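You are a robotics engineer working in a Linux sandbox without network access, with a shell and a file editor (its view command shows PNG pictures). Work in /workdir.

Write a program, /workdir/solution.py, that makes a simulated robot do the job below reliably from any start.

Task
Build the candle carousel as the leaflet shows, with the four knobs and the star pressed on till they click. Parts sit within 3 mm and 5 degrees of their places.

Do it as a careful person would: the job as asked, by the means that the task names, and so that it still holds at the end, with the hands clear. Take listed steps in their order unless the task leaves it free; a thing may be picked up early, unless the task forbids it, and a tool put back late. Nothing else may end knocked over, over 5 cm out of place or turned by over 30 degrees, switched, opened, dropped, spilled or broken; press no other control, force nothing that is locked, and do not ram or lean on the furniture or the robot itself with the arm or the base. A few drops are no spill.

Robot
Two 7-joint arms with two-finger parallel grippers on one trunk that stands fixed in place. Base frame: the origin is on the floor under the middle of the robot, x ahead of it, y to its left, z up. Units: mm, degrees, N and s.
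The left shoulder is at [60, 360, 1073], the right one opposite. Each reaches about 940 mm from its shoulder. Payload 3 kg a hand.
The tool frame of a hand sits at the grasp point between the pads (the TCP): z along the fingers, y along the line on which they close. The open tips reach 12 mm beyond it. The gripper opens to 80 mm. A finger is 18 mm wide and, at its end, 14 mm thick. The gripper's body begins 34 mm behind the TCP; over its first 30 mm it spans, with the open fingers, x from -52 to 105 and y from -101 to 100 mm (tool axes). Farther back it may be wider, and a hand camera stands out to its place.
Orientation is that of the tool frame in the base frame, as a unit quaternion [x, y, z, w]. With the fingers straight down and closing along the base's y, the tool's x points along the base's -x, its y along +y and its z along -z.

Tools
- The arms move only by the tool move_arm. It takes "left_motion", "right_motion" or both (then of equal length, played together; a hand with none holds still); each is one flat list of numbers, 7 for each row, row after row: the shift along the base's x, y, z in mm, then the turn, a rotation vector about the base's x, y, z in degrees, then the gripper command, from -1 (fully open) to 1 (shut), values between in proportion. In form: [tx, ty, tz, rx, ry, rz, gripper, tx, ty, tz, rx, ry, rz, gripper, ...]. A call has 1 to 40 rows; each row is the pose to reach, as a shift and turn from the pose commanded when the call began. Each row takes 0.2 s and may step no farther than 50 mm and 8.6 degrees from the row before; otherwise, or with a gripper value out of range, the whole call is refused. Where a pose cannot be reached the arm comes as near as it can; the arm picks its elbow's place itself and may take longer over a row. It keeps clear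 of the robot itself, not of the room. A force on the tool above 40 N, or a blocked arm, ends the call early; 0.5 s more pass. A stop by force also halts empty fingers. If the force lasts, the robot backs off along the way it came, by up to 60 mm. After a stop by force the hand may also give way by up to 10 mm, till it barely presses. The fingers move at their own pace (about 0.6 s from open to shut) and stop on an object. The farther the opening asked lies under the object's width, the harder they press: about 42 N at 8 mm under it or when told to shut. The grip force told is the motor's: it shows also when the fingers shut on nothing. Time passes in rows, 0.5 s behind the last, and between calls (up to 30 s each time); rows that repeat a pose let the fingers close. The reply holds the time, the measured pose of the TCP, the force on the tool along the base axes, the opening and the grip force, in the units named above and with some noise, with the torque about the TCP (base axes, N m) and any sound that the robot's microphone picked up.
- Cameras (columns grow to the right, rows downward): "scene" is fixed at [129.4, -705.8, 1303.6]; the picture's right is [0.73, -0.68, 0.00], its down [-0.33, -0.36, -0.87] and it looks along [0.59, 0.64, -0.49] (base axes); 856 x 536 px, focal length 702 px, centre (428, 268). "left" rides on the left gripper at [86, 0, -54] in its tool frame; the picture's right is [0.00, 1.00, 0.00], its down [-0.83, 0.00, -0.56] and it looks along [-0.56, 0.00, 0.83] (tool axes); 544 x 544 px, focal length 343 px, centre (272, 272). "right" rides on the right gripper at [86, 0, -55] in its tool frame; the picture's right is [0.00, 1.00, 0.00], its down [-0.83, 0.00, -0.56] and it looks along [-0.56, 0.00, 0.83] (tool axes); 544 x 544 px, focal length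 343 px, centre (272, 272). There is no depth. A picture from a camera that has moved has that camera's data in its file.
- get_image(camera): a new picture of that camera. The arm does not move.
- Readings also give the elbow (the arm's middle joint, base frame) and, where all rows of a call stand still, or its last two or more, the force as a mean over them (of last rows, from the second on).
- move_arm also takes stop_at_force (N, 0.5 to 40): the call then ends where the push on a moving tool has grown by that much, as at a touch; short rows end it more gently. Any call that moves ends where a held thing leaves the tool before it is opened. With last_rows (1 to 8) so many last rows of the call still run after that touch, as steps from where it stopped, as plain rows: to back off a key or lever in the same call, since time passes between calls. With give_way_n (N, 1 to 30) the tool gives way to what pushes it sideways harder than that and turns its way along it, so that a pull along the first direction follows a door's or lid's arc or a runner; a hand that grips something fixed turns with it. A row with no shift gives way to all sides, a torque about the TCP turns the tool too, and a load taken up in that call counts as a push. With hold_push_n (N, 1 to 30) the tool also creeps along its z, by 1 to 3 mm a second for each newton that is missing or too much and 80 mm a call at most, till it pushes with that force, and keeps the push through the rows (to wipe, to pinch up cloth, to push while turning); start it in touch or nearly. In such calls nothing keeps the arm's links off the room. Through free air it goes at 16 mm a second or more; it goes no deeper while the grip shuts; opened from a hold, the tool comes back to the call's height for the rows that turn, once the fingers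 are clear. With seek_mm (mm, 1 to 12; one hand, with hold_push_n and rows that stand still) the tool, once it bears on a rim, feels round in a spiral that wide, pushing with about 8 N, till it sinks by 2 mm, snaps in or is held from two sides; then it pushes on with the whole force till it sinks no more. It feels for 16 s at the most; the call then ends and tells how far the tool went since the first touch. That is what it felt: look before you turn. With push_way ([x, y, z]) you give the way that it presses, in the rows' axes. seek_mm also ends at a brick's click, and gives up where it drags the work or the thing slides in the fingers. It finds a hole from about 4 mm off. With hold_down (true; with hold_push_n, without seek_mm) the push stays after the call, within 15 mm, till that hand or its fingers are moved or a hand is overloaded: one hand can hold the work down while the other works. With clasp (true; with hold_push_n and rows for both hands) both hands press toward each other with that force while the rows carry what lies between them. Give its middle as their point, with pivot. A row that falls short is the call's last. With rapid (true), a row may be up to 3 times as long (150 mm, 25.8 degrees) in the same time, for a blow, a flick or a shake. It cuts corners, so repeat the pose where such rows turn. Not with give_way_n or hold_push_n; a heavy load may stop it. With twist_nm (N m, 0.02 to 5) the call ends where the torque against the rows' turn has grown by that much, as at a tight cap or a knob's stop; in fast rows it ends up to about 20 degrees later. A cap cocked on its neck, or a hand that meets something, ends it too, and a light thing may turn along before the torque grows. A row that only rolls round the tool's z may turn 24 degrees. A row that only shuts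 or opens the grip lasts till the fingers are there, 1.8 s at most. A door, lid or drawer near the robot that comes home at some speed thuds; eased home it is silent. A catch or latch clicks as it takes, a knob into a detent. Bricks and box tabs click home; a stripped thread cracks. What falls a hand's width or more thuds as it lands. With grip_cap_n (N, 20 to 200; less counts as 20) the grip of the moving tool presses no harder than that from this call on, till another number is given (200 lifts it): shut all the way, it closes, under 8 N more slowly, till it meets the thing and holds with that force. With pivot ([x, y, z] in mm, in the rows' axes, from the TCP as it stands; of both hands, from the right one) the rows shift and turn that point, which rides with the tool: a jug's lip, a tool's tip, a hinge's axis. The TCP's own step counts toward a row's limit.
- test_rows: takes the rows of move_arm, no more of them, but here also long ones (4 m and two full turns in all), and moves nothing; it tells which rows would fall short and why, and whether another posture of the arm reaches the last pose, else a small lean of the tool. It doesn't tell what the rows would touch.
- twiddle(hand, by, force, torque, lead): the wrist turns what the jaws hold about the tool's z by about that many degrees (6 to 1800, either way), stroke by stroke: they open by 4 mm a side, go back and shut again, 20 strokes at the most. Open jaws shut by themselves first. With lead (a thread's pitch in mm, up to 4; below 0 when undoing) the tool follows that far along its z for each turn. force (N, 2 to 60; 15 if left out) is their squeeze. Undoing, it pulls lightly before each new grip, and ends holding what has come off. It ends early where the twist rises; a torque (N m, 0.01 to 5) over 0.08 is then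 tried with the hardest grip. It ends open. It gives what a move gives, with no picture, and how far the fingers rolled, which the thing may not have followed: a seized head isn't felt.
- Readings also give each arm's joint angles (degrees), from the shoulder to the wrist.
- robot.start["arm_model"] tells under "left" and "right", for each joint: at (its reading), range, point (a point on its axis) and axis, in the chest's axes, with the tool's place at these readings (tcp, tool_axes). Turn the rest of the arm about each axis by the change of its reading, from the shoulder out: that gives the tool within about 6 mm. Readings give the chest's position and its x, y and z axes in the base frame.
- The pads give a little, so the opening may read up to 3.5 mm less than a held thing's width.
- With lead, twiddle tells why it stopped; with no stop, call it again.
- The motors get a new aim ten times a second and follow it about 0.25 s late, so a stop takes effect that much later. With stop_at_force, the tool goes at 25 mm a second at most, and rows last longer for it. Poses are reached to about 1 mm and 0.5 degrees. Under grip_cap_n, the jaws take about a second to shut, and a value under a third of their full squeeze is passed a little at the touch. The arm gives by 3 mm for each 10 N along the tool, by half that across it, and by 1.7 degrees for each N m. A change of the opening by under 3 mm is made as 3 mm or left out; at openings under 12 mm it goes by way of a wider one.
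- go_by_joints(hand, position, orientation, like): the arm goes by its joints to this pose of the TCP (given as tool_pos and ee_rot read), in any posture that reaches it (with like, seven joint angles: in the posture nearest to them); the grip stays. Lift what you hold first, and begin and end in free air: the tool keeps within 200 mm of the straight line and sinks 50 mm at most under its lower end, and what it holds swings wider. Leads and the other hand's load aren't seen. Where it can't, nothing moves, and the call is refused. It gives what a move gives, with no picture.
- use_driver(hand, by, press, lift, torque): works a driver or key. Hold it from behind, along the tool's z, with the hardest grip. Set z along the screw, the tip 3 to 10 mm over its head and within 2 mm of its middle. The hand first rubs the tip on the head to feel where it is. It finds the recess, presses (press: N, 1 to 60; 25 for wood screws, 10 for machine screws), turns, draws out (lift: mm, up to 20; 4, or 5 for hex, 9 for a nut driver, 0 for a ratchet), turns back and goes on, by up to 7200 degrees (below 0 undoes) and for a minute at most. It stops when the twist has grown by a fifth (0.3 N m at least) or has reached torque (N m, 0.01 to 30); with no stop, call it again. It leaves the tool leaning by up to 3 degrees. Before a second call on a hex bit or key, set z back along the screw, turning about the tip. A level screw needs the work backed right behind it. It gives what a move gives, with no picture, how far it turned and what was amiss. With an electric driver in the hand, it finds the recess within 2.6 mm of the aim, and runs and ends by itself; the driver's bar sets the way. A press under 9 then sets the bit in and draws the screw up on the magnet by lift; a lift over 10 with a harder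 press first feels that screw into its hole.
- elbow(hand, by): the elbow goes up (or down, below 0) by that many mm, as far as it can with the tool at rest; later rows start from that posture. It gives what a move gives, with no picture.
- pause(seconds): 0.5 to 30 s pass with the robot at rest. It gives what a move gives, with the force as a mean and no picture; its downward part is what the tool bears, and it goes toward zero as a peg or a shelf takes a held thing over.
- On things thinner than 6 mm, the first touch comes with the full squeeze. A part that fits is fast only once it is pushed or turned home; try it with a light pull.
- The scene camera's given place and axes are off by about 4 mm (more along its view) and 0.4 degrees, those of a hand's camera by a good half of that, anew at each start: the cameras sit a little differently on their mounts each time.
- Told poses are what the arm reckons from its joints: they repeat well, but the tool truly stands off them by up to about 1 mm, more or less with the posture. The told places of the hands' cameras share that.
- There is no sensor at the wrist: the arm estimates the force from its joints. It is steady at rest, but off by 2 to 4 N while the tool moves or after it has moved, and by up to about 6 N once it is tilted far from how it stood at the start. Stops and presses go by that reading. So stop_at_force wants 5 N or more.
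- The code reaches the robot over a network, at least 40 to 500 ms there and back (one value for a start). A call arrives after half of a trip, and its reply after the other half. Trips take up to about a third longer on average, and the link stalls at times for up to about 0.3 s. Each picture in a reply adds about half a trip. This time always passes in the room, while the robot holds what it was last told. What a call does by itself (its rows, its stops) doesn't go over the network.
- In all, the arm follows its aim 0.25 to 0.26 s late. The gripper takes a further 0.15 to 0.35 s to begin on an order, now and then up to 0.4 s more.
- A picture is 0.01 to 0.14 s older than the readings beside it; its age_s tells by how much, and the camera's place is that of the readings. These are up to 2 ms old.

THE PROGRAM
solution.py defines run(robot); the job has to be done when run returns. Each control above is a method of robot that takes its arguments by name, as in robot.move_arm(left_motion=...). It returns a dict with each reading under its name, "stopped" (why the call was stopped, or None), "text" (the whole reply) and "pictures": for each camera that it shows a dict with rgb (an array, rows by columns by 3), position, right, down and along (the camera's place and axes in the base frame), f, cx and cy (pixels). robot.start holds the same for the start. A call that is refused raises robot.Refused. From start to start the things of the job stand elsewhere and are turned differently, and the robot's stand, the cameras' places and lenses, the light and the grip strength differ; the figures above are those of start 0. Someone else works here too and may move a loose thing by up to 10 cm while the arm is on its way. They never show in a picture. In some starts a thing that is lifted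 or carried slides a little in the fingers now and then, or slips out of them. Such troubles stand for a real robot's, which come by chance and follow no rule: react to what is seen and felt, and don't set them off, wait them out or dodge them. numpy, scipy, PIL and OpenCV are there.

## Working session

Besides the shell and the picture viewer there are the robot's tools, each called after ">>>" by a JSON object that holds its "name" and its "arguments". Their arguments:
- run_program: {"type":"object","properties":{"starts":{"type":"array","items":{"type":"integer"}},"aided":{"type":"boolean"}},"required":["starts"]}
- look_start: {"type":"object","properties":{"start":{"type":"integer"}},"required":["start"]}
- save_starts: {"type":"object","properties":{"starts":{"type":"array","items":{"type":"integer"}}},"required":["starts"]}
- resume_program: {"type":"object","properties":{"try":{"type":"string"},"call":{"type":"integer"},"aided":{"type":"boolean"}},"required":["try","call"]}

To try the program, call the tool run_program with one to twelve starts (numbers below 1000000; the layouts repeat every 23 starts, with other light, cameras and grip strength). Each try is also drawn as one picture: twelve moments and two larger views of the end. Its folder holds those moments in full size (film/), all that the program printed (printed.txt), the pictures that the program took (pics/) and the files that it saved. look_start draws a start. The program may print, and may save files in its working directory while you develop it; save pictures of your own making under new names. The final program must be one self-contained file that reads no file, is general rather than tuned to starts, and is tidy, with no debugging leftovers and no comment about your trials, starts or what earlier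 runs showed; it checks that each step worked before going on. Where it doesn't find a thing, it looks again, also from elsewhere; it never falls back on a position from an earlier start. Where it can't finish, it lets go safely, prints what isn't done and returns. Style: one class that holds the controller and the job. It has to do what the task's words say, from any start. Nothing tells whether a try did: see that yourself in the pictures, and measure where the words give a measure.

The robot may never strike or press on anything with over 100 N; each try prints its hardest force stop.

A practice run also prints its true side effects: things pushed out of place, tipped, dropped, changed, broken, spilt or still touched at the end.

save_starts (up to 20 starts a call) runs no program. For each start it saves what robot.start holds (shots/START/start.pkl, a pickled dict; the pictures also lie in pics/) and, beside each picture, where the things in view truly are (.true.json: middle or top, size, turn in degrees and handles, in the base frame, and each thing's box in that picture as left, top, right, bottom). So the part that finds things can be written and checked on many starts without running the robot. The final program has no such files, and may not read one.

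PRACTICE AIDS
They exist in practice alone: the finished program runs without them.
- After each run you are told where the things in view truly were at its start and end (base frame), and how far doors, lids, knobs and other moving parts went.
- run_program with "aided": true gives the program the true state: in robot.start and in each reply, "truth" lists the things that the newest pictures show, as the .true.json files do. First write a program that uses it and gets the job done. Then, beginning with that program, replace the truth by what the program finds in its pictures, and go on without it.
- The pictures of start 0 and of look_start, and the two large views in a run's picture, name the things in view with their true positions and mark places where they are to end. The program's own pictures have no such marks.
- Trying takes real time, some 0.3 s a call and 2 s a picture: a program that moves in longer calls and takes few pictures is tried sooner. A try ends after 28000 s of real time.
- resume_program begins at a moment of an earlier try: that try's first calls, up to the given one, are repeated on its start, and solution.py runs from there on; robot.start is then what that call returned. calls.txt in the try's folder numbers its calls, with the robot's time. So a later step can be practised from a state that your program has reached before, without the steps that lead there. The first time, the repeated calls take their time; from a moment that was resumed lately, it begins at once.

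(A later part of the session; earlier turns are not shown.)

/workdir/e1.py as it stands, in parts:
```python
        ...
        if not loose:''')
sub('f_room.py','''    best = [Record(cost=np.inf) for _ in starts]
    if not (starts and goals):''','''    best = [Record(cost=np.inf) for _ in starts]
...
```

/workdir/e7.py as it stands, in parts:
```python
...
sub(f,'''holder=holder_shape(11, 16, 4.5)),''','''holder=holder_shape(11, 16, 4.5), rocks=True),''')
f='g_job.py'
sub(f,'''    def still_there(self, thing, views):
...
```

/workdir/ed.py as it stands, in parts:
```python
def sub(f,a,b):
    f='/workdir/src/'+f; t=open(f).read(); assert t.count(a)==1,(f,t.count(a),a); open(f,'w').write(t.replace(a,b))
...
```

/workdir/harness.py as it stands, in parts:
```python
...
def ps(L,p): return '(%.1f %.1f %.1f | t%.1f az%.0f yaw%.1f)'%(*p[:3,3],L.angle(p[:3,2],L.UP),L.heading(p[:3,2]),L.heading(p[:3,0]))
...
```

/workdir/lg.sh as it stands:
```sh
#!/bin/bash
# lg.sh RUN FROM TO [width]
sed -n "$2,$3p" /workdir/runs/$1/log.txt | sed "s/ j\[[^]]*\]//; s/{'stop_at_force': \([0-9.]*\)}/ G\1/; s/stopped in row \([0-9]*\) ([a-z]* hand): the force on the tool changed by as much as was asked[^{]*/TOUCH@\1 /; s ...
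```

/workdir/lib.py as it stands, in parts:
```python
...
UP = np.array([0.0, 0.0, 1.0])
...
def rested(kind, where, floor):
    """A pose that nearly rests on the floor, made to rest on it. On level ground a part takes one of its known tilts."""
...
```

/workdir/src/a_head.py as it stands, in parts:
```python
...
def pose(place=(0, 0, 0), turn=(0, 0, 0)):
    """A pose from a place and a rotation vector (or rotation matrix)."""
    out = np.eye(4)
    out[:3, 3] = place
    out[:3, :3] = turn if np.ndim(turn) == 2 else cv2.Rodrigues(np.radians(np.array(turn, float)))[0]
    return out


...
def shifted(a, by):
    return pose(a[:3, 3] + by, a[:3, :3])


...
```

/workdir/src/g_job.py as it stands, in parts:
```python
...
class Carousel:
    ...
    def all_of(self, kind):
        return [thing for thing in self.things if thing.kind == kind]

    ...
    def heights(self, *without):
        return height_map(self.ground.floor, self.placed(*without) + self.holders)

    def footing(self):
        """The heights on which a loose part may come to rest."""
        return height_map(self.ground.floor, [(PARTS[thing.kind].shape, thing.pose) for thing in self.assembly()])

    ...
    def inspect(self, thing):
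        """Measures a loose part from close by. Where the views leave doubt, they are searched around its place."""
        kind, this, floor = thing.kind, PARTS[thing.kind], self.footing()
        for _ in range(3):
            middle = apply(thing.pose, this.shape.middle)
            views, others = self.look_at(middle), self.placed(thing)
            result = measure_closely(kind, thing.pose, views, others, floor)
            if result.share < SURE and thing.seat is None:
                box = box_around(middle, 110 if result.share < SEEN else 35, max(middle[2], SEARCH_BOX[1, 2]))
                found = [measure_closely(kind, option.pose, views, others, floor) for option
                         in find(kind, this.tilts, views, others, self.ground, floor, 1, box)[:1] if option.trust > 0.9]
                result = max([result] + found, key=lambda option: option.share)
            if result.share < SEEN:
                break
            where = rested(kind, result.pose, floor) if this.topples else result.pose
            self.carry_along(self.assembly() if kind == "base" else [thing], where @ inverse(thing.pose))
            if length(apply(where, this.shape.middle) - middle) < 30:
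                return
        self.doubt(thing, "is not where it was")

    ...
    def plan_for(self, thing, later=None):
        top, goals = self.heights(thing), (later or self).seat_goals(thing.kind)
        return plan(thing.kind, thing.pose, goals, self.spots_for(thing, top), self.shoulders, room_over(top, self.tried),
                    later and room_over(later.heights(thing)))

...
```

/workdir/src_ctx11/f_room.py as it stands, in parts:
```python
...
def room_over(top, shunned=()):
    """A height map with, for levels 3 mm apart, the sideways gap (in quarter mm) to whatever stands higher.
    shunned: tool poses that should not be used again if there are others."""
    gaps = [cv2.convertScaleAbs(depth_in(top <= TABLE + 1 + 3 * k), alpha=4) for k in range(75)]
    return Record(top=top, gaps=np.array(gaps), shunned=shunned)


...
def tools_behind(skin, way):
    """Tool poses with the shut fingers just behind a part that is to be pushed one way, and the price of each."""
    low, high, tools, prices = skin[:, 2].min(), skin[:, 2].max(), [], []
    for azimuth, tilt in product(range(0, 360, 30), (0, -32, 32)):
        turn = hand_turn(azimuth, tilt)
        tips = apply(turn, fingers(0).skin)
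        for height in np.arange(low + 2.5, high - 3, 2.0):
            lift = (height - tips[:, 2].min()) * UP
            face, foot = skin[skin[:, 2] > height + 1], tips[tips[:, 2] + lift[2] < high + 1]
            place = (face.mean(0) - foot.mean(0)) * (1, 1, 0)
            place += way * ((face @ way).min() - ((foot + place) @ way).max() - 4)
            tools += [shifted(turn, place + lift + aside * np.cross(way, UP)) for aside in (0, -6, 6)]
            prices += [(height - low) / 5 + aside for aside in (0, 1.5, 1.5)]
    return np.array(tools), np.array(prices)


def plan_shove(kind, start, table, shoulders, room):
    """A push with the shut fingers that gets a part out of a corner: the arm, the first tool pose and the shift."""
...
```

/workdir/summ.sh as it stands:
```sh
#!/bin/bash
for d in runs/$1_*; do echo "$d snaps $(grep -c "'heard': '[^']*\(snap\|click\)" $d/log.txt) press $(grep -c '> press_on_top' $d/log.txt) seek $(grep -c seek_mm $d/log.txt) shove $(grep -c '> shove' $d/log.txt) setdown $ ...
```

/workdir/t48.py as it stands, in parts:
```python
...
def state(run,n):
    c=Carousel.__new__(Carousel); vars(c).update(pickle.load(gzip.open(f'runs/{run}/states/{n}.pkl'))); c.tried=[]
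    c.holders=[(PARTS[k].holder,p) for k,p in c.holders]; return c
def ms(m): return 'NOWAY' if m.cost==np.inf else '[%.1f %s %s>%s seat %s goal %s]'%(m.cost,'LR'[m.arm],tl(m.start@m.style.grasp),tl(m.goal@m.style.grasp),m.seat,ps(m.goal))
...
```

View /workdir/v/m.png

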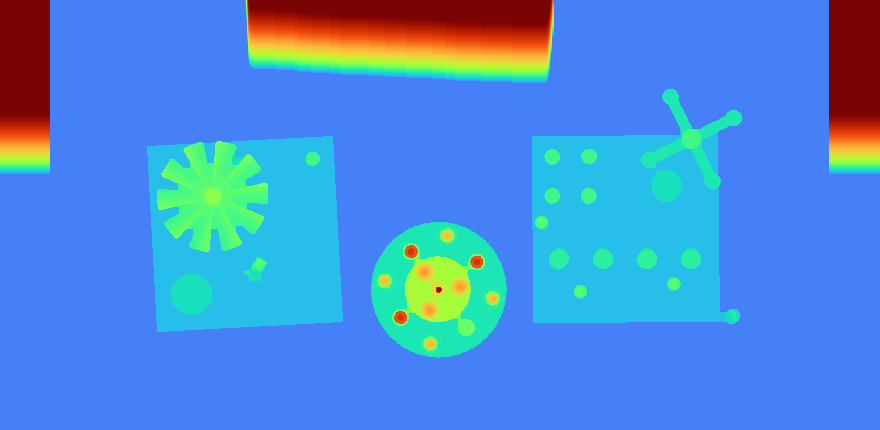

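```bash
cd /workdir; python - <<'EOF'
from ed import *
sub('g_job.py','''            where = rested(kind, result.pose, floor) if this.topples else result.pose
''','''            where = rested(kind, result.pose, floor) if this.topples or abs(result.pose[2, 2]) < 0.5 else result.pose
''')
sub('f_room.py','''    low, high, tools, prices = skin[:, 2].min(), skin[:, 2].max(), [], []
''','''    skin = skin[abs((skin - skin.mean(0)) @ np.cross(way, UP)) < 22]
    low, high, tools, prices = skin[:, 2].min(), skin[:, 2].max(), [], []
''')
EOF
python build.py; cat > t94.py <<'EOF'
from t48 import *
c=state('047_start73',429); x=[t for t in c.all_of('pillar') if t.seat is None][0]; x.pose=rested('pillar',x.pose,c.footing()); print(ps(x.pose))
for k in range(5):
    t=time.time(); m=c.plan_for(x); print(ms(m),'%.0fs'%(time.time()-t))
    if m.cost<np.inf: break
    s=plan_shove('pillar',x.pose,c.ground.table,c.shoulders,room_over(c.heights(x)))
    if s.cost==np.inf: print('no shove'); break
    x.pose=shifted(x.pose,0.8*s.shift); print('  shove',round(s.cost,1),s.arm,ps(s.tool),s.shift.round(),ps(x.pose))
EOF
python t94.py
cp stub.py solution.py; ls exp.py; df -h /workdir | tail -1
```

```text
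(805.8 120.0 751.4 | t90.0 az16 yaw106.1)
NOWAY 2s
  shove 1.3 0 (876.5 117.9 768.8 | t148.0 az-60 yaw120.0) [-20.  35.   0.] (789.8 147.7 751.4 | t90.0 az16 yaw106.1)
[13.4 L 0/-164>0/-30 seat None goal (827.4 232.0 756.8 | t90.0 az150 yaw-120.0)] 2s
/dev/vda        252G  3.9G   78G   5% /ls: cannot access 'exp.py': No such file or directory
```

>>> {"name": "run_program", "arguments": {"starts": [92,94,95,98,104,106,134]}}

```text
start 92: the program ran to its end; ended at 1445 s after 564 calls; force stops 0; side effects: none; picture: runs/055_start92/film.png
truly, at the start (base frame, mm): carousel base middle [785.0, -40.0, 758.0], turned -90.0 degrees; steel spindle middle [875.0, 135.0, 833.0], turned -90.0 degrees; white turntable middle [640.0, 377.0, 762.0], turned 41.0 degrees; fir tree middle [657.0, 263.0, 775.0], turned -5.0 degrees; fir tree middle [690.0, 153.0, 775.0], turned -177.0 degrees; fir tree middle [821.0, 91.0, 767.0], turned 12.0 degrees; turned pillar middle [892.0, -193.0, 814.0], turned -90.0 degrees; turned pillar middle [892.0, -248.0, 814.0], turned -90.0 degrees; turned pillar middle [832.0, -193.0, 814.0], turned -90.0 degrees; turned pillar middle [832.0, -248.0, 814.0], turned -90.0 degrees; red cross brace middle [866.0, -381.0, 764.0], turned 2.0 degrees; little red candle middle [737.0, -204.0, 778.0], turned -90.0 degrees; little red candle middle [738.0, -270.0, 778.0], turned -90.0 degrees; little red candle middle [738.0, -336.0, 778.0], turned -90.0 degrees; little red candle middle [738.0, -402.0, 778.0], turned -90.0 degrees; fan wheel middle [878.0, 310.0, 759.0], turned -127.0 degrees
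truly, at the end (base frame, mm): carousel base middle [685.0, -40.0, 758.0], turned -90.0 degrees; steel spindle middle [685.0, -39.0, 843.0], turned -109.0 degrees; white turntable middle [686.0, -40.0, 795.0], turned 15.0 degrees; fir tree middle [709.0, -17.0, 815.0], turned -80.0 degrees; fir tree middle [694.0, -72.0, 815.0], turned -133.0 degrees; fir tree middle [654.0, -31.0, 815.0], turned 44.0 degrees; turned pillar middle [636.0, -90.0, 824.0], turned -68.0 degrees; turned pillar middle [635.0, 9.0, 824.0], turned -74.0 degrees; turned pillar middle [735.0, -89.0, 824.0], turned -29.0 degrees; turned pillar middle [734.0, 10.0, 824.0], turned -134.0 degrees; red cross brace middle [685.0, -40.0, 877.0], turned 46.0 degrees; little red candle middle [686.0, -121.0, 791.0], turned -57.0 degrees; little red candle middle [604.0, -40.0, 791.0], turned -60.0 degrees; little red candle middle [685.0, 41.0, 791.0], turned -44.0 degrees; little red candle middle [766.0, -39.0, 791.0], turned -164.0 degrees; fan wheel middle [685.0, -40.0, 905.0], turned 163.0 degrees
Hitch: the turntable cannot be got at
Hitch: the turntable is not where it was
Hitch: the star slipped out of the hand
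The carousel is built.

start 94: the program ran to its end; ended at 1274 s after 525 calls; force stops 0; side effects: none; picture: runs/055_start94/film.png
truly, at the start (base frame, mm): carousel base middle [713.0, 48.0, 758.0], turned -95.0 degrees; steel spindle middle [825.0, 235.0, 833.0], turned -90.0 degrees; white turntable middle [583.0, 438.0, 763.0], turned -49.0 degrees; fir tree middle [679.0, 218.0, 775.0], turned 125.0 degrees; fir tree middle [617.0, 201.0, 775.0], turned 109.0 degrees; fir tree middle [660.0, 331.0, 775.0], turned 149.0 degrees; turned pillar middle [855.0, -110.0, 814.0], turned -90.0 degrees; turned pillar middle [855.0, -165.0, 814.0], turned -90.0 degrees; turned pillar middle [795.0, -110.0, 814.0], turned -90.0 degrees; turned pillar middle [795.0, -165.0, 814.0], turned -90.0 degrees; red cross brace middle [905.0, -305.0, 754.0], turned -138.0 degrees; little red candle middle [700.0, -120.0, 778.0], turned -90.0 degrees; little red candle middle [700.0, -186.0, 778.0], turned -90.0 degrees; little red candle middle [700.0, -252.0, 778.0], turned -90.0 degrees; little red candle middle [700.0, -318.0, 778.0], turned -90.0 degrees; fan wheel middle [818.0, 429.0, 759.0], turned -125.0 degrees
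truly, at the end (base frame, mm): carousel base middle [645.0, 84.0, 758.0], turned -89.0 degrees; steel spindle middle [645.0, 85.0, 843.0], turned -95.0 degrees; white turntable middle [645.0, 84.0, 795.0], turned -23.0 degrees; fir tree middle [625.0, 110.0, 815.0], turned 88.0 degrees; fir tree middle [633.0, 54.0, 815.0], turned -160.0 degrees; turned pillar middle [596.0, 34.0, 824.0], turned -74.0 degrees; turned pillar middle [694.0, 134.0, 824.0], turned -106.0 degrees; turned pillar middle [695.0, 35.0, 824.0], turned -14.0 degrees; red cross brace middle [645.0, 84.0, 877.0], turned -134.0 degrees; little red candle middle [726.0, 85.0, 791.0], turned 154.0 degrees; little red candle middle [646.0, 3.0, 791.0], turned -44.0 degrees; little red candle middle [564.0, 83.0, 791.0], turned -45.0 degrees; little red candle middle [644.0, 165.0, 791.0], turned -75.0 degrees; fan wheel middle [645.0, 84.0, 905.0], turned 157.0 degrees; pillar knob middle [695.0, 35.0, 888.0], turned -93.0 degrees; pillar knob middle [595.0, 133.0, 888.0], turned 68.0 degrees
Hitch: the base is not where it was
The carousel is built.

start 95: the program ran to its end; ended at 1140 s after 470 calls; force stops 0; side effects: none; picture: runs/055_start95/film.png
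truly, at the start (base frame, mm): carousel base middle [754.0, 26.0, 758.0], turned -85.0 degrees; steel spindle middle [825.0, 223.0, 833.0], turned -83.0 degrees; white turntable middle [590.0, 437.0, 764.0], turned 114.0 degrees; fir tree middle [655.0, 174.0, 775.0], turned 59.0 degrees; fir tree middle [604.0, 234.0, 775.0], turned -133.0 degrees; fir tree middle [669.0, 226.0, 775.0], turned 79.0 degrees; turned pillar middle [835.0, -160.0, 814.0], turned -90.0 degrees; turned pillar middle [835.0, -215.0, 814.0], turned -90.0 degrees; turned pillar middle [775.0, -160.0, 814.0], turned -90.0 degrees; turned pillar middle [775.0, -215.0, 814.0], turned -90.0 degrees; red cross brace middle [863.0, -360.0, 756.0], turned 32.0 degrees; little red candle middle [680.0, -170.0, 778.0], turned -90.0 degrees; little red candle middle [680.0, -236.0, 778.0], turned -90.0 degrees; little red candle middle [680.0, -302.0, 778.0], turned -90.0 degrees; little red candle middle [680.0, -368.0, 778.0], turned -90.0 degrees; fan wheel middle [758.0, 369.0, 767.0], turned -83.0 degrees
truly, at the end (base frame, mm): carousel base middle [640.0, 25.0, 758.0], turned -85.0 degrees; steel spindle middle [640.0, 26.0, 843.0], turned -101.0 degrees; white turntable middle [640.0, 25.0, 795.0], turned -19.0 degrees; fir tree middle [619.0, 50.0, 815.0], turned 24.0 degrees; fir tree middle [629.0, -6.0, 815.0], turned -108.0 degrees; fir tree middle [672.0, 31.0, 815.0], turned -19.0 degrees; turned pillar middle [595.0, -29.0, 824.0], turned -70.0 degrees; turned pillar middle [587.0, 70.0, 824.0], turned -116.0 degrees; turned pillar middle [693.0, -20.0, 824.0], turned -99.0 degrees; turned pillar middle [685.0, 79.0, 824.0], turned -9.0 degrees; red cross brace middle [640.0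, 25.0, 877.0], turned 50.0 degrees; little red candle middle [647.0, -56.0, 791.0], turned -39.0 degrees; little red candle middle [559.0, 18.0, 791.0], turned -66.0 degrees; little red candle middle [721.0, 33.0, 791.0], turned -55.0 degrees; little red candle middle [633.0, 106.0, 791.0], turned -39.0 degrees; fan wheel middle [640.0, 26.0, 905.0], turned -107.0 degrees
The carousel is built.

start 98: the program ran to its end; ended at 1254 s after 502 calls; force stops 0; side effects: none; picture: runs/055_start98/film.png
truly, at the start (base frame, mm): carousel base middle [789.0, 13.0, 758.0], turned -90.0 degrees; steel spindle middle [829.0, 176.0, 833.0], turned -90.0 degrees; white turntable middle [642.0, 367.0, 769.0], turned -90.0 degrees; fir tree middle [743.0, 163.0, 775.0], turned -145.0 degrees; fir tree middle [791.0, 226.0, 775.0], turned 66.0 degrees; fir tree middle [663.0, 166.0, 775.0], turned -180.0 degrees; turned pillar middle [850.0, -167.0, 814.0], turned -92.0 degrees; turned pillar middle [847.0, -222.0, 814.0], turned -92.0 degrees; turned pillar middle [790.0, -165.0, 814.0], turned -92.0 degrees; turned pillar middle [787.0, -220.0, 814.0], turned -92.0 degrees; red cross brace middle [797.0, -337.0, 764.0], turned -47.0 degrees; little red candle middle [694.0, -171.0, 778.0], turned -92.0 degrees; little red candle middle [691.0, -236.0, 778.0], turned -92.0 degrees; little red candle middle [689.0, -302.0, 778.0], turned -92.0 degrees; little red candle middle [686.0, -368.0, 778.0], turned -92.0 degrees; fan wheel middle [831.0, 387.0, 759.0], turned -103.0 degrees
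truly, at the end (base frame, mm): carousel base middle [642.0, 12.0, 758.0], turned -92.0 degrees; steel spindle middle [642.0, 12.0, 843.0], turned -103.0 degrees; white turntable middle [642.0, 12.0, 795.0], turned -134.0 degrees; fir tree middle [634.0, -20.0, 815.0], turned -43.0 degrees; fir tree middle [619.0, 34.0, 815.0], turned 21.0 degrees; fir tree middle [674.0, 20.0, 815.0], turned 74.0 degrees; turned pillar middle [591.0, -36.0, 824.0], turned -84.0 degrees; turned pillar middle [594.0, 63.0, 824.0], turned -92.0 degrees; turned pillar middle [689.0, -39.0, 824.0], turned -16.0 degrees; turned pillar middle [693.0, 59.0, 824.0], turned -18.0 degrees; red cross brace middle [642.0, 12.0, 877.0], turned -47.0 degrees; little red candle middle [639.0, -69.0, 791.0], turned -48.0 degrees; little red candle middle [561.0, 15.0, 791.0], turned -78.0 degrees; little red candle middle [723.0, 9.0, 791.0], turned -65.0 degrees; little red candle middle [645.0, 93.0, 791.0], turned -50.0 degrees; fan wheel middle [642.0, 12.0, 905.0], turned 175.0 degrees
The carousel is built.

start 104: the program ran to its end; ended at 1408 s after 559 calls; force stops 1, the hardest at 40 N; side effects: none; picture: runs/055_start104/film.png
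truly, at the start (base frame, mm): carousel base middle [737.0, 20.0, 758.0], turned -103.0 degrees; steel spindle middle [817.0, 203.0, 833.0], turned -95.0 degrees; white turntable middle [593.0, 384.0, 763.0], turned 16.0 degrees; fir tree middle [770.0, 202.0, 775.0], turned 146.0 degrees; fir tree middle [609.0, 265.0, 775.0], turned 61.0 degrees; fir tree middle [702.0, 159.0, 753.0], turned -112.0 degrees; turned pillar middle [835.0, -157.0, 814.0], turned -88.0 degrees; turned pillar middle [837.0, -212.0, 814.0], turned -88.0 degrees; turned pillar middle [775.0, -159.0, 814.0], turned -88.0 degrees; turned pillar middle [777.0, -214.0, 814.0], turned -88.0 degrees; red cross brace middle [835.0, -361.0, 761.0], turned -39.0 degrees; little red candle middle [681.0, -173.0, 778.0], turned -88.0 degrees; little red candle middle [683.0, -239.0, 778.0], turned -88.0 degrees; little red candle middle [686.0, -305.0, 778.0], turned -88.0 degrees; little red candle middle [688.0, -371.0, 778.0], turned -88.0 degrees; fan wheel middle [858.0, 391.0, 759.0], turned -144.0 degrees
truly, at the end (base frame, mm): carousel base middle [641.0, 19.0, 758.0], turned -101.0 degrees; steel spindle middle [640.0, 20.0, 843.0], turned -107.0 degrees; white turntable middle [640.0, 20.0, 795.0], turned 78.0 degrees; fir tree middle [630.0, 51.0, 815.0], turned -148.0 degrees; fir tree middle [618.0, -4.0, 815.0], turned 33.0 degrees; fir tree middle [672.0, 13.0, 815.0], turned -101.0 degrees; turned pillar middle [582.0, -19.0, 824.0], turned -69.0 degrees; turned pillar middle [602.0, 78.0, 824.0], turned -116.0 degrees; turned pillar middle [680.0, -39.0, 824.0], turned -23.0 degrees; turned pillar middle [699.0, 59.0, 824.0], turned -22.0 degrees; red cross brace middle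 [640.0, 20.0, 877.0], turned 33.0 degrees; little red candle middle [561.0, 36.0, 791.0], turned -67.0 degrees; little red candle middle [625.0, -60.0, 791.0], turned -68.0 degrees; little red candle middle [720.0, 4.0, 791.0], turned -55.0 degrees; little red candle middle [657.0, 99.0, 791.0], turned -54.0 degrees; fan wheel middle [640.0, 20.0, 905.0], turned 148.0 degrees
Hitch: the tree slipped out of the hand
The carousel is built.

start 106: the program ran to its end; ended at 1230 s after 515 calls; force stops 0; side effects: none; picture: runs/055_start106/film.png
truly, at the start (base frame, mm): carousel base middle [765.0, -49.0, 758.0], turned -91.0 degrees; steel spindle middle [882.0, 120.0, 833.0], turned -90.0 degrees; white turntable middle [660.0, 364.0, 762.0], turned 178.0 degrees; fir tree middle [822.0, 115.0, 775.0], turned -57.0 degrees; fir tree middle [675.0, 208.0, 775.0], turned -62.0 degrees; fir tree middle [645.0, 147.0, 775.0], turned -40.0 degrees; turned pillar middle [885.0, -210.0, 814.0], turned -90.0 degrees; turned pillar middle [885.0, -265.0, 814.0], turned -90.0 degrees; turned pillar middle [825.0, -210.0, 814.0], turned -90.0 degrees; turned pillar middle [825.0, -265.0, 814.0], turned -90.0 degrees; red cross brace middle [901.0, -415.0, 758.0], turned -111.0 degrees; little red candle middle [730.0, -220.0, 778.0], turned -90.0 degrees; little red candle middle [730.0, -286.0, 778.0], turned -90.0 degrees; little red candle middle [730.0, -352.0, 778.0], turned -90.0 degrees; little red candle middle [730.0, -418.0, 778.0], turned -90.0 degrees; fan wheel middle [842.0, 289.0, 767.0], turned -160.0 degrees
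truly, at the end (base frame, mm): carousel base middle [686.0, -48.0, 758.0], turned -102.0 degrees; steel spindle middle [685.0, -48.0, 843.0], turned -106.0 degrees; white turntable middle [686.0, -49.0, 795.0], turned 113.0 degrees; fir tree middle [659.0, -29.0, 815.0], turned -49.0 degrees; fir tree middle [682.0, -81.0, 815.0], turned -9.0 degrees; fir tree middle [716.0, -36.0, 815.0], turned -138.0 degrees; turned pillar middle [627.0, -86.0, 824.0], turned -79.0 degrees; turned pillar middle [648.0, 11.0, 824.0], turned -89.0 degrees; turned pillar middle [724.0, -107.0, 824.0], turned -52.0 degrees; turned pillar middle [744.0, -11.0, 824.0], turned -58.0 degrees; red cross brace middle [686.0, -48.0, 877.0], turned -57.0 degrees; little red candle middle [669.0, -128.0, 791.0], turned -71.0 degrees; little red candle middle [765.0, -65.0, 791.0], turned -72.0 degrees; little red candle middle [703.0, 31.0, 791.0], turned -57.0 degrees; little red candle middle [606.0, -31.0, 791.0], turned -58.0 degrees; fan wheel middle [686.0, -48.0, 905.0], turned 130.0 degrees
Hitch: the base is not where it was
The carousel is built.

start 134: the program ran to its end; ended at 1603 s after 592 calls; force stops 1, the hardest at 40 N; side effects: none; picture: runs/055_start134/film.png
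truly, at the start (base frame, mm): carousel base middle [755.0, 135.0, 758.0], turned -86.0 degrees; steel spindle middle [826.0, 300.0, 833.0], turned -91.0 degrees; white turntable middle [670.0, 481.0, 769.0], turned -32.0 degrees; fir tree middle [835.0, 350.0, 775.0], turned -122.0 degrees; fir tree middle [787.0, 348.0, 775.0], turned 151.0 degrees; fir tree middle [596.0, 243.0, 767.0], turned -54.0 degrees; turned pillar middle [835.0, -60.0, 814.0], turned -90.0 degrees; turned pillar middle [835.0, -115.0, 814.0], turned -90.0 degrees; turned pillar middle [775.0, -60.0, 814.0], turned -90.0 degrees; turned pillar middle [775.0, -115.0, 814.0], turned -90.0 degrees; red cross brace middle [864.0, -276.0, 756.0], turned -73.0 degrees; little red candle middle [680.0, -70.0, 778.0], turned -90.0 degrees; little red candle middle [680.0, -136.0, 778.0], turned -90.0 degrees; little red candle middle [680.0, -202.0, 778.0], turned -90.0 degrees; little red candle middle [680.0, -268.0, 778.0], turned -90.0 degrees; fan wheel middle [851.0, 509.0, 759.0], turned 79.0 degrees
truly, at the end (base frame, mm): carousel base middle [632.0, 123.0, 758.0], turned -89.0 degrees; white turntable middle [632.0, 123.0, 795.0], turned -37.0 degrees; fir tree middle [619.0, 153.0, 815.0], turned -144.0 degrees; fir tree middle [613.0, 97.0, 815.0], turned -140.0 degrees; fir tree middle [665.0, 119.0, 815.0], turned -161.0 degrees; turned pillar middle [583.0, 73.0, 824.0], turned -73.0 degrees; turned pillar middle [582.0, 172.0, 824.0], turned -86.0 degrees; turned pillar middle [681.0, 173.0, 824.0], turned -131.0 degrees; turned pillar middle [683.0, 74.0, 824.0], turned -14.0 degrees; red cross brace middle [632.0, 123.0, 877.0], turned -44.0 degrees; little red candle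 middle [713.0, 124.0, 791.0], turned -74.0 degrees; little red candle middle [551.0, 122.0, 791.0], turned -65.0 degrees; little red candle middle [634.0, 42.0, 791.0], turned -44.0 degrees; fan wheel middle [632.0, 124.0, 905.0], turned 0.0 degrees; pillar knob middle [681.0, 173.0, 888.0], turned 166.0 degrees; pillar knob middle [582.0, 172.0, 888.0], turned -19.0 degrees
Hitch: the knob has turned in the hand
The carousel is built.
```

```bash
cd /workdir; ./summ.sh 055; grep -h RELEASE runs/055_*/log.txt | sed 's/.*overhang//; s/share//' | tr -s ' ' | tr '\n' ' '; echo; grep -h -c "> overhang" runs/055_*/log.txt | tr '\n' ' '; echo; grep -n "!!\|over 40\|above 40\|the force on the tool was\|blocked" runs/055_*/log.txt | grep -v "advance\|seat_part" | cut -c1-260
```

```text
runs/055_start104 snaps 5 press 2 seek 1 shove 0 setdown 3 slips 1 heard:  5 snap' 
runs/055_start106 snaps 5 press 2 seek 0 shove 0 setdown 2 slips 0 heard:  5 snap' 
runs/055_start134 snaps 5 press 3 seek 1 shove 0 setdown 5 slips 0 heard:  5 snap' 
runs/055_start92 snaps 5 press 0 seek 1 shove 2 setdown 1 slips 1 heard:  5 snap' 
runs/055_start94 snaps 5 press 1 seek 2 shove 0 setdown 2 slips 0 heard:  5 snap' 
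runs/055_start95 snaps 5 press 0 seek 0 shove 0 setdown 1 slips 0 heard:  5 snap' 
runs/055_start98 snaps 5 press 1 seek 0 shove 2 setdown 2 slips 0 heard:  5 snap' 
 [-1.8 -0.2] 0.49  [-1.2 -0.3] 0.54  [-0.4 -0.1] 0.52  [-1.2 -0.4] 0.60  [-0.4 -0.2] 0.65  [-0.8 -0.4] 0.66  [-1. 0.] 0.71  [-0.3 0.2] 0.72  [ 0. -0.2] 0.54  [-0.2 0.4] 0.59  [-0.2 0.1] 0.67  [-0.3 -0.3] 0.69  [-0.3 0.1] 0.64  [-0.8 0.6] 0.67  [ 0.2 -0.1] 0.75  [-0.5 1. ] 0.76  [-0.2 -0.3] 0.49  [-0. -0.3] 0.47  [-0.3 -0.5] 0.51  [-0.1 0.2] 0.54  [-0.6 -0.2] 0.56  [-0.7 -0.2] 0.58  [-0.6 -0.4] 0.58  [-0.3 -0.4] 0.62  [-1.3 -0.5] 0.59  [-0.6 0.2] 0.62  [0.3 0.1] 0.63  [-0.5 0.1] 0.67 
8 8 8 8 8 8 8 
runs/055_start104/log.txt:269:!! insert: RuntimeError('the tree slipped out of the hand')
runs/055_start106/log.txt:69:!! inspect: RuntimeError('the base is not where it was')
runs/055_start106/log.txt:70:!! draw_base_near: RuntimeError('the base is not where it was')
runs/055_start134/log.txt:1183:!! insert: RuntimeError('the knob has turned in the hand')
runs/055_start92/log.txt:141:!! pick: RuntimeError('the turntable cannot be got at')
runs/055_start92/log.txt:189:!! inspect: RuntimeError('the turntable is not where it was')
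runs/055_start92/log.txt:1263:!! set_down: RuntimeError('the star slipped out of the hand')
runs/055_start94/log.txt:49:!! inspect: RuntimeError('the base is not where it was')
runs/055_start94/log.txt:50:!! draw_base_near: RuntimeError('the base is not where it was')
```

```bash
cd /workdir; for r in 104 98; do ./lg.sh 055_start$r 1 3000 130 | grep -B14 RELEASE | grep "#\|< overhang\|RELEASE" | head -16; done; grep -h "< overhang" runs/055_*/log.txt | sed 's/.*overhang//' | tr -s ' ' | tr '\n' ' '; echo; grep -h "stopped in row" runs/055_start104/log.txt runs/055_start134/log.txt | grep -v "as much as was asked" | cut -c1-330
```

```text
  #297 755s r n20 d(0.0 0.0 -23.0) G12.7 -> [698.7, 58.2, 886.7] F[0.3, -1.0, -1.1] w7.1 TOUCH@9 
  < overhang [0.7 1.4 0. ]
  #299 757s r n4 d(-0.7 -1.4 0.0) -> [697.6, 56.4, 887.0] F[-0.7, 1.4, -2.9] w7.1  
  < overhang [-0.3 -0.   0. ]
  #301 758s r n3 d(0.0 0.0 0.0) -> [696.6, 56.6, 886.7] F[-0.3, 0.5, -3.3] w34.0  
     RELEASE true overhang [-1.8 -0.2] share 0.49
  #322 800s r n20 d(0.0 0.0 -23.0) G12.2 -> [679.1, -39.4, 864.3] F[-0.3, -3.3, 0.9] w16.7 TOUCH@7 
  < overhang [0.6 1.4 0. ]
  #324 802s r n4 d(-0.6 -1.4 0.0) -> [678.3, -41.0, 864.4] F[-0.4, 1.1, 0.1] w16.7  
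  < overhang [-0.  0.  0.]
  #326 804s r n3 d(0.0 0.0 0.0) -> [677.7, -40.9, 864.2] F[0.0, -1.7, -1.3] w33.7  
     RELEASE true overhang [-1.2 -0.3] share 0.54
  #345 848s r n20 d(0.0 0.0 -23.0) G12.2 -> [602.6, 78.3, 865.7] F[-1.3, -2.1, 0.2] w16.7 TOUCH@8 
  < overhang [1.3 0.6 0. ]
  #347 850s r n4 d(-1.3 -0.6 0.0) -> [600.8, 77.1, 865.8] F[-1.8, -1.7, -1.6] w16.7  
  < overhang [-0.2 -0.1  0. ]
  #245 621s r n20 d(0.0 0.0 -23.0) G7.1 -> [693.1, 60.5, 863.8] F[-0.9, -0.9, -0.6] w16.5 TOUCH@6 
  < overhang [0.9 1.3 0. ]
  #247 623s r n4 d(-0.9 -1.3 0.0) -> [691.6, 59.3, 864.1] F[2.0, 0.9, -1.5] w16.5  
  < overhang [-0.3  0.1  0. ]
  #249 625s r n3 d(0.0 0.0 0.0) -> [690.9, 59.1, 863.8] F[-1.1, -0.5, -1.3] w33.6  
     RELEASE true overhang [-1.3 -0.5] share 0.59
  #268 666s r n20 d(0.0 0.0 -23.0) G12.6 -> [689.0, -38.5, 863.6] F[-0.9, -0.5, 0.2] w16.5 TOUCH@7 
  < overhang [0.9 1.5 0. ]
  #270 667s r n4 d(-0.9 -1.5 0.0) -> [687.9, -40.0, 863.8] F[1.2, 1.0, -1.7] w16.5  
  < overhang [-0.3  0.3  0. ]
  #272 669s r n3 d(0.0 0.0 0.0) -> [687.9, -40.0, 863.7] F[-0.5, -0.2, -1.3] w33.6  
     RELEASE true overhang [-0.6  0.2] share 0.62
  #291 714s r n20 d(0.0 0.0 -23.0) G12.7 -> [595.5, 63.0, 865.6] F[-2.0, -0.1, -1.0] w16.5 TOUCH@8 
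  < overhang [2.  0.5 0. ]
  #293 715s r n4 d(-2.0 -0.5 0.0) -> [593.7, 62.9, 865.6] F[1.1, 0.6, -1.2] w16.8  
  < overhang [0.5 0.2 0. ]
 [0.7 1.4 0. ]  [-0.3 -0. 0. ]  [0.6 1.4 0. ]  [-0. 0. 0.]  [1.3 0.6 0. ]  [-0.2 -0.1 0. ]  [1.5 1.1 0. ]  [-0.7 -0.2 0. ]  [0.8 1.6 0. ]  [-0.2 -0.1 0. ]  [1.8 1.4 0. ]  [-0.1 -0.4 0. ]  [2. 0.6 0. ]  [-0.8 -0. 0. ]  [1.5 0. 0. ]  [ 0.1 -0. 0. ]  [ 1.3 -1. 0. ]  [ 0.2 -0.4 0. ]  [0.3 1.8 0. ]  [-0.2 0.6 0. ]  [2. 1.3 0. ]  [0.2 0.3 0. ]  [2.2 1.6 0. ]  [-0.2 -0.3 0. ]  [2.4 0.5 0. ]  [-0.1 0.2 0. ]  [0.6 0.8 0. ]  [0. 0.3 0. ]  [1.4 0.7 0. ]  [0.2 0. 0. ]  [1.5 1.7 0. ]  [0.1 0.8 0. ]  [1.5 0.9 0. ]  [ 0.2 -0.3 0. ]  [0.9 1.7 0. ]  [0.1 0.2 0. ]  [1.3 0.9 0. ]  [-0. -0.3 0. ]  [1.7 1.1 0. ]  [0.6 0.3 0. ]  [0.4 1. 0. ]  [-0.1 0.1 0. ]  [1.6 0.7 0. ]  [-0.2 -0.1 0. ]  [2.1 0.5 0. ]  [-0.3 -0.4 0. ]  [1.6 1.4 0. ]  [ 0.1 -0.2 0. ]  [0.9 1.3 0. ]  [-0.3 0.1 0. ]  [0.9 1.5 0. ]  [-0.3 0.3 0. ]  [2. 0.5 0. ]  [0.5 0.2 0. ]  [1.3 1.4 0. ]  [-0.3 0.4 0. ] 
  #123 331s l n28 d(-96.4 -187.3 184.1) -> [754.6, 171.6, 818.9] F[-0.3, -1.2, 1.7] w0.0 j[-13, 48, 29, 101, 0, 16, -57] stopped in row 6 (left hand): the held thing left the tool; the commanded pose is now the measured one 
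  #506 1263s l n2 d(0.0 0.0 0.0){'hold_push_n': 12, 'push_way': [0, 0, -1], 'seek_mm': 4} -> [645.9, 14.0, 950.5] F[1.3, 0.3, 2.1] w22.4 j[4, 27, 27, 108, 1, 34, -46] stopped in row 2 (left hand): it sank and bears again, or is held from two sides; the commanded pose is now the measured one {'the left tool went since the first t
  #532 1340s l n12 d(-0.0 -0.3 -24.5){'stop_at_force': 6} -> [731.7, 332.1, 763.2] F[0.3, -0.8, 0.4] w44.9 j[-35, 59, 36, 93, 4, 42, -105] stopped in row 11 (left hand): the force on the tool passed its limit at 40 N (the readings are from after the stop); the commanded pose is now the measured one 
  #514 1375s r n14 d(0.6 0.4 -30.5){'stop_at_force': 6.0} -> [613.5, -113.2, 761.1] F[0.8, 1.3, 2.1] w17.8 j[8, 40, 14, 115, -2, 23, -69] stopped in row 14 (right hand): the force on the tool passed its limit at 40 N (the readings are from after the stop); the commanded pose is now the measured one 
```

```bash
cd /workdir; n=$(grep -n "#532 " runs/055_start104/log.txt | cut -d: -f1); ./lg.sh 055_start104 $((n-8)) $((n+14)) 200; echo; ./lg.sh 055_start134 1150 1235 200 | grep -v "view\|follow_base\|stock"
```

```text
  #528 1326s l n16 d(-0.1 0.4 -0.1) -> [727.8, 324.6, 819.8] F[-1.1, 0.6, 0.8] w79.9  
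    view 160 (728.0 324.7 819.5 | t179.8 az161 yaw120.0)
   = star(731.8 304.0 758.5 | t103.3 az90 yaw178.6)
 < plan_for move[10.0 arm0 seatNone open45 pick(731.9 332.2 764.8 | t146.0 az-90 yaw89.8) put(672.6 337.0 776.8 | t119.7 az-126 yaw-123.7)]
 > pick star(731.8 304.0 758.5 | t103.3 az90 yaw178.6) [1731]
  #530 1337s l n14 d(4.1 7.6 -34.3) -> [731.9, 332.5, 785.3] F[0.1, -1.2, 1.4] w44.9  
    view 161 (732.1 332.5 785.5 | t145.9 az-91 yaw90.2)
  #532 1340s l n12 d(-0.0 -0.3 -24.5) G6 -> [731.7, 332.1, 763.2] F[0.3, -0.8, 0.4] w44.9 the force on the tool passed its limit at 40 N (the readings are from after the stop); the commanded pose is n
  #533 1342s l n3 d(0.0 0.0 0.0) -> [731.6, 332.0, 763.2] F[0.3, -1.0, -0.4] w28.9  
     fit pick 0.29/503 (731.7 304.8 758.5 | t103.4 az90 yaw178.6) d[-0.1  0.9  0.1]
  #534 1344s l n6 d(0.0 0.0 22.0) -> [731.2, 332.1, 785.1] F[0.5, -0.2, -0.1] w28.9  
 > set_down left (667.4 330.3 749.1 | t9.0 az-120 yaw-30.0)  [1743]
  #535 1348s l n17 d(-35.7 2.1 30.5) -> [696.5, 334.3, 815.6] F[-1.4, 1.8, -1.1] w28.9  
  #536 1351s l n13 d(-24.9 1.3 -16.8) -> [670.8, 335.2, 798.9] F[-0.4, -0.8, -1.0] w28.9  
    view 162 (671.3 335.4 798.7 | t119.6 az-126 yaw-123.2)
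     fit measure_held 0.32/497 (667.0 329.9 772.6 | t7.8 az-118 yaw-25.7) d[ 0.  -0.2  1.6]
  < measure_held True
  #538 1355s l n12 d(1.2 -0.3 -24.5) G6.0 -> [672.5, 335.3, 776.2] F[1.6, 0.7, 0.4] w28.9 TOUCH@12 
  #539 1356s l n3 d(0.0 0.0 0.0) -> [672.5, 335.3, 776.2] F[1.6, 0.6, 0.3] w44.9  
  < let_go (667.9 330.6 749.9 | t8.9 az-120 yaw-29.9)

  > check_seat knob(581.2 171.5 877.0 | t0.0 az0 yaw-73.9) .  [1562]
   > stands_at knob(581.2 171.5 877.0 | t0.0 az0 yaw-73.9) .  [1562]
     fit stands_at 0.80/151 (581.8 171.4 878.5 | t0.6 az27 yaw-73.9) d[ 0.6 -0.   1.5]
   < stands_at 1.4729344808889664
  < check_seat True
STATE call 450
> advance knob  [1562]
 > inspect knob(666.7 -21.3 751.5 | t88.4 az89 yaw179.3)  [1562]
  #451 1205s l n18 d(-132.7 279.4 113.7) -> [449.9, 449.8, 1050.2] F[0.5, 1.9, 0.3] w35.0  
  #452 1210s r n23 d(209.8 426.8 -234.2) -> [659.9, -22.7, 815.6] F[0.5, 1.1, 1.5] w79.9  
  #454 1215s r n15 d(6.8 11.8 1.2) -> [667.1, -10.9, 816.5] F[1.3, 0.4, 0.2] w79.9  
   = knob(666.6 -21.8 749.6 | t90.0 az89 yaw179.3)
 < plan_for move[8.8 arm1 seat3 open35 pick(666.9 -10.8 758.6 | t169.9 az-97 yaw-90.5) put(582.7 62.4 888.0 | t100.0 az91 yaw-89.2)]
 > pick knob(666.6 -21.8 749.6 | t90.0 az89 yaw179.3) [1576]
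  #456 1222s r n12 d(-0.2 0.1 58.8) -> [666.4, -11.0, 875.4] F[1.8, -0.8, 0.4] w34.6  
  #458 1230s r n32 d(0.6 0.2 -120.8) G6 -> [666.6, -10.3, 754.6] F[0.6, 0.1, 0.9] w34.6  
  #459 1232s r n3 d(0.0 0.0 0.0) -> [666.5, -10.5, 754.7] F[0.9, -0.6, 1.0] w18.2  
     fit pick 0.62/191 (666.7 -21.7 749.5 | t89.8 az89 yaw179.3) d[ 0.1  0.1 -0. ]
  #460 1234s r n6 d(0.0 0.0 22.0) -> [667.2, -11.1, 776.3] F[0.9, 0.0, 0.0] w18.2  
 > seat_part right [1588]
  > insert right [1588]
  #461 1239s r n21 d(-84.5 77.4 150.7) -> [583.1, 66.8, 927.6] F[0.3, 1.6, 0.7] w18.2  
  #462 1242s r n1 d(0.0 0.0 0.0){'hand': 'right', 'by': 300} -> [583.1, 66.6, 928.1] F[-0.5, 3.3, 0.9] w18.2  {'right hand out of reach, approached as far as the arm can': 'row 1'}
  #463 1243s r n1 d(-0.4 -0.3 -1.1) G7.0 -> [582.1, 65.8, 926.5] F[-0.8, 3.1, 1.5] w18.2  
     fit measure_held 0.20/337 (581.8 72.1 915.2 | t3.4 az-89 yaw-179.5) d[ 0.  -0.7 -1. ]
   < measure_held False
!! insert: RuntimeError('the knob has turned in the hand')
!! seat_part: RuntimeError('the knob has turned in the hand')
!! advance: RuntimeError('the knob has turned in the hand')
> free_hands   [1601]
 > set_down right (666.6 -21.8 749.6 | t90.0 az89 yaw179.3)  [1601]
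  #465 1248s r n19 d(84.8 -76.6 -51.2) -> [667.2, -10.5, 875.1] F[1.1, 0.4, 0.8] w18.2  
     fit measure_held 0.66/365 (666.7 -21.9 869.5 | t88.0 az89 yaw179.2) d[ 0.1 -3.6  3.5]
  < measure_held True
  #467 1256s r n32 d(-0.4 0.1 -121.1) G6.0 -> [666.8, -9.9, 754.5] F[0.0, 0.4, 1.5] w18.2  
  #468 1258s r n3 d(0.0 0.0 0.0) -> [666.6, -10.1, 753.5] F[-0.2, 0.1, 0.8] w35.0  
  < let_go (666.6 -21.3 749.0 | t90.1 az89 yaw179.4)
  #469 1260s r n5 d(0.0 0.0 40.0) -> [666.4, -10.6, 793.8] F[0.5, -0.3, 0.3] w35.0  
  #470 1266s r n26 d(-216.4 -439.4 256.2) -> [449.9, -449.0, 1049.8] F[0.5, 0.6, 1.0] w35.0  
  #471 1268s r n1 d(0.0 0.0 0.0){'hand': 'right', 'position': [450.0, -450.0, 1050.0], 'orientation': [0, 1, 0, 0], 'like': [0, -25, 0, 147, 0, 58, 0]} -> [450.3, -449.9, 1049.9] F[-1.0, 0.2, 1.2] w35
  #472 1271s l n10 d(119.8 40.1 -60.1) -> [569.4, 490.3, 990.4] F[-0.5, 1.1, -0.3] w79.9  
  #474 1274s l n11 d(150.6 -0.3 -0.4) -> [720.6, 490.0, 990.1] F[0.2, 0.4, 0.1] w79.9  
  #476 1278s l n12 d(-0.6 -200.0 -0.1) -> [719.9, 289.9, 989.7] F[0.1, 0.5, 0.4] w79.9  
  #478 1281s l n10 d(-149.9 0.1 0.3) -> [570.2, 290.2, 989.5] F[-0.7, 1.4, -0.1] w79.9  
  #480 1285s l n12 d(-0.2 -200.2 0.5) -> [570.4, 89.6, 990.2] F[0.0, 1.4, 0.9] w79.9  
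  #482 1288s l n10 d(149.6 0.4 -0.2) -> [719.4, 90.6, 990.1] F[-0.7, 0.6, -0.2] w79.9  
  #484 1294s l n21 d(-269.4 359.4 59.9) -> [450.0, 449.9, 1049.8] F[0.8, 0.0, -0.4] w79.9  
  #485 1297s r n10 d(119.8 19.9 -60.1) -> [569.7, -429.9, 989.8] F[1.0, 0.2, 1.7] w79.9  
  #487 1300s r n11 d(150.3 -0.1 0.2) -> [720.0, -430.3, 989.8] F[0.1, -0.2, 1.5] w79.9  
  #489 1304s r n12 d(0.0 200.3 0.2) -> [720.2, -229.9, 990.2] F[0.0, 1.0, 1.2] w79.9  
  #491 1307s r n11 d(-150.2 -0.1 -0.2) -> [570.0, -229.6, 989.7] F[0.8, -0.2, 0.2] w79.9  
  #493 1311s r n12 d(0.0 199.6 0.3) -> [570.2, -30.2, 990.8] F[0.7, -1.1, 1.1] w79.9  
  #495 1314s r n10 d(149.8 0.2 -0.8) -> [719.8, -30.3, 989.6] F[0.5, 0.4, 1.8] w79.9  
 > check_seat knob(582.4 71.6 878.1 | t0.0 az-32 yaw-89.3)  [1663]
  #497 1324s r n22 d(-269.8 -419.7 60.4) -> [449.7, -449.6, 1049.8] F[-0.4, -0.5, 0.8] w79.9  
  #498 1328s l n19 d(132.3 -377.9 -96.3) -> [582.4, 71.4, 953.8] F[-0.6, 0.1, 0.6] w79.9  
  #500 1333s l n16 d(0.0 0.2 -0.2) -> [582.7, 72.1, 954.1] F[-0.1, -0.2, -0.1] w79.9  
  > stands_at knob(582.4 71.6 878.1 | t0.0 az-32 yaw-89.3) .  [1676]
     fit stands_at 0.11/313 (582.6 66.9 877.5 | t0.5 az72 yaw-89.3) d[ 0.2 -4.8 -0.6]
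 < check_seat False
```

```bash
cd /workdir; ./lg.sh 055_start92 125 192 200 | grep -v "stock \(pillar\|candle\|knob\|star\|fan\|brace\|base\|spindle\)\|^  *#.* n[12][0-9] "; ./lg.sh 055_start92 1240 1266 200
```

```text
  < check_seat True
STATE call 66
> advance turntable  [349]
 > inspect turntable(642.6 373.9 749.7 | t10.8 az130 yaw70.2)  [349]
    view 24 (640.9 376.1 827.1 | t180.0 az81 yaw-165.1)
    view 25 (641.3 376.6 827.3 | t179.9 az98 yaw120.2)
   = turntable(641.7 374.2 748.8 | t10.2 az125 yaw70.2)
 < plan_for move[1.7 arm0 seat0 open22 pick(606.9 371.3 769.1 | t143.2 az12 yaw-147.4) put(656.8 -24.9 805.0 | t146.0 az-15 yaw165.2)]
 > pick turntable(641.7 374.2 748.8 | t10.2 az125 yaw70.2) [357]
    view 26 (605.9 371.2 789.4 | t143.2 az12 yaw-147.7)
!! pick: RuntimeError('the turntable cannot be got at')
     fit pick 0.47/1155 (642.2 373.9 749.0 | t10.2 az125 yaw70.2) d[ 0.5 -0.3  0.2]
!! advance: RuntimeError('the turntable cannot be got at')
> free_hands   [363]
> take_stock   [363]
   stock tree(821.9 89.9 740.8 | t2.3 az179 yaw-0.0) seat None
   stock tree(690.7 152.2 747.9 | t1.0 az-171 yaw0.0) seat None
   stock tree(657.4 262.2 747.7 | t0.7 az-113 yaw0.0) seat None
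   stock turntable(642.6 373.8 749.6 | t10.7 az128 yaw70.3) seat None
STATE call 98
> advance turntable  [404]
 > inspect turntable(642.6 373.8 749.6 | t10.7 az128 yaw70.3)  [404]
    view 39 (640.3 375.6 826.7 | t179.7 az-122 yaw-165.2)
    view 40 (641.3 376.7 827.3 | t179.8 az55 yaw120.1)
!! inspect: RuntimeError('the turntable is not where it was')
!! advance: RuntimeError('the turntable is not where it was')
> free_hands   [424]
> take_stock   [424]
     fit stands_at 0.49/4861 (684.1 -38.5 894.8 | t0.3 az-36 yaw-89.4) d[-0.7  2.5 -3.2]
   < stands_at 0.787878830532236
  < check_seat True
STATE call 487
> advance star  [1537]
 > inspect star(719.0 90.2 759.1 | t101.6 az52 yaw140.3)  [1537]
  #488 1181s l n16 d(47.8 150.9 -150.5) -> [733.8, 109.2, 819.5] F[0.7, -2.2, -1.7] w79.4  
    view 159 (733.9 109.3 819.0 | t179.8 az59 yaw60.0)
  #490 1185s l n15 d(-7.0 11.3 -1.7) -> [727.1, 120.2, 817.9] F[0.5, -2.6, 0.2] w79.4  
    view 160 (726.7 120.4 817.4 | t167.9 az-59 yaw119.9)
   = star(718.7 89.9 757.7 | t102.1 az51 yaw140.0)
 < plan_for move[10.0 arm0 seatNone open45 pick(736.3 112.1 764.5 | t150.0 az-129 yaw51.5) put(739.9 199.6 777.1 | t116.8 az38 yaw40.2)]
 > pick star(718.7 89.9 757.7 | t102.1 az51 yaw140.0) [1557]
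  #492 1202s l n18 d(9.2 -8.1 -33.4) -> [735.8, 111.8, 784.7] F[1.7, -0.6, -0.1] w45.2  
    view 161 (735.9 112.4 784.3 | t150.0 az-128 yaw51.5)
  #494 1205s l n12 d(0.5 0.3 -24.2) G6 -> [736.9, 112.1, 763.0] F[0.1, -2.2, -0.3] w45.6 TOUCH@12 
  #495 1207s l n3 d(0.0 0.0 0.0) -> [737.0, 112.1, 763.3] F[0.7, -1.2, -1.3] w28.1  
     fit pick 0.25/486 (718.9 91.2 757.7 | t102.1 az52 yaw140.3) d[ 0.3  1.3 -0. ]
  #496 1209s l n6 d(0.0 0.0 22.0) -> [737.0, 112.5, 784.8] F[1.5, -2.5, -2.5] w28.1  
 > set_down left (746.8 204.3 749.1 | t9.0 az45 yaw135.0)  [1573]
  #497 1210s l n22 d(3.9 87.9 64.4) -> [738.0, 126.0, 800.2] F[-0.5, -0.7, -1.5] w0.0 the held thing left the tool; the commanded pose is now the measured one 
!! set_down: RuntimeError('the star slipped out of the hand')
!! advance: RuntimeError('the star slipped out of the hand')
> free_hands   [1574]
  #498 1212s l n3 d(0.0 0.0 0.0) -> [737.9, 125.6, 800.4] F[0.7, -0.9, -1.5] w12.2  
```

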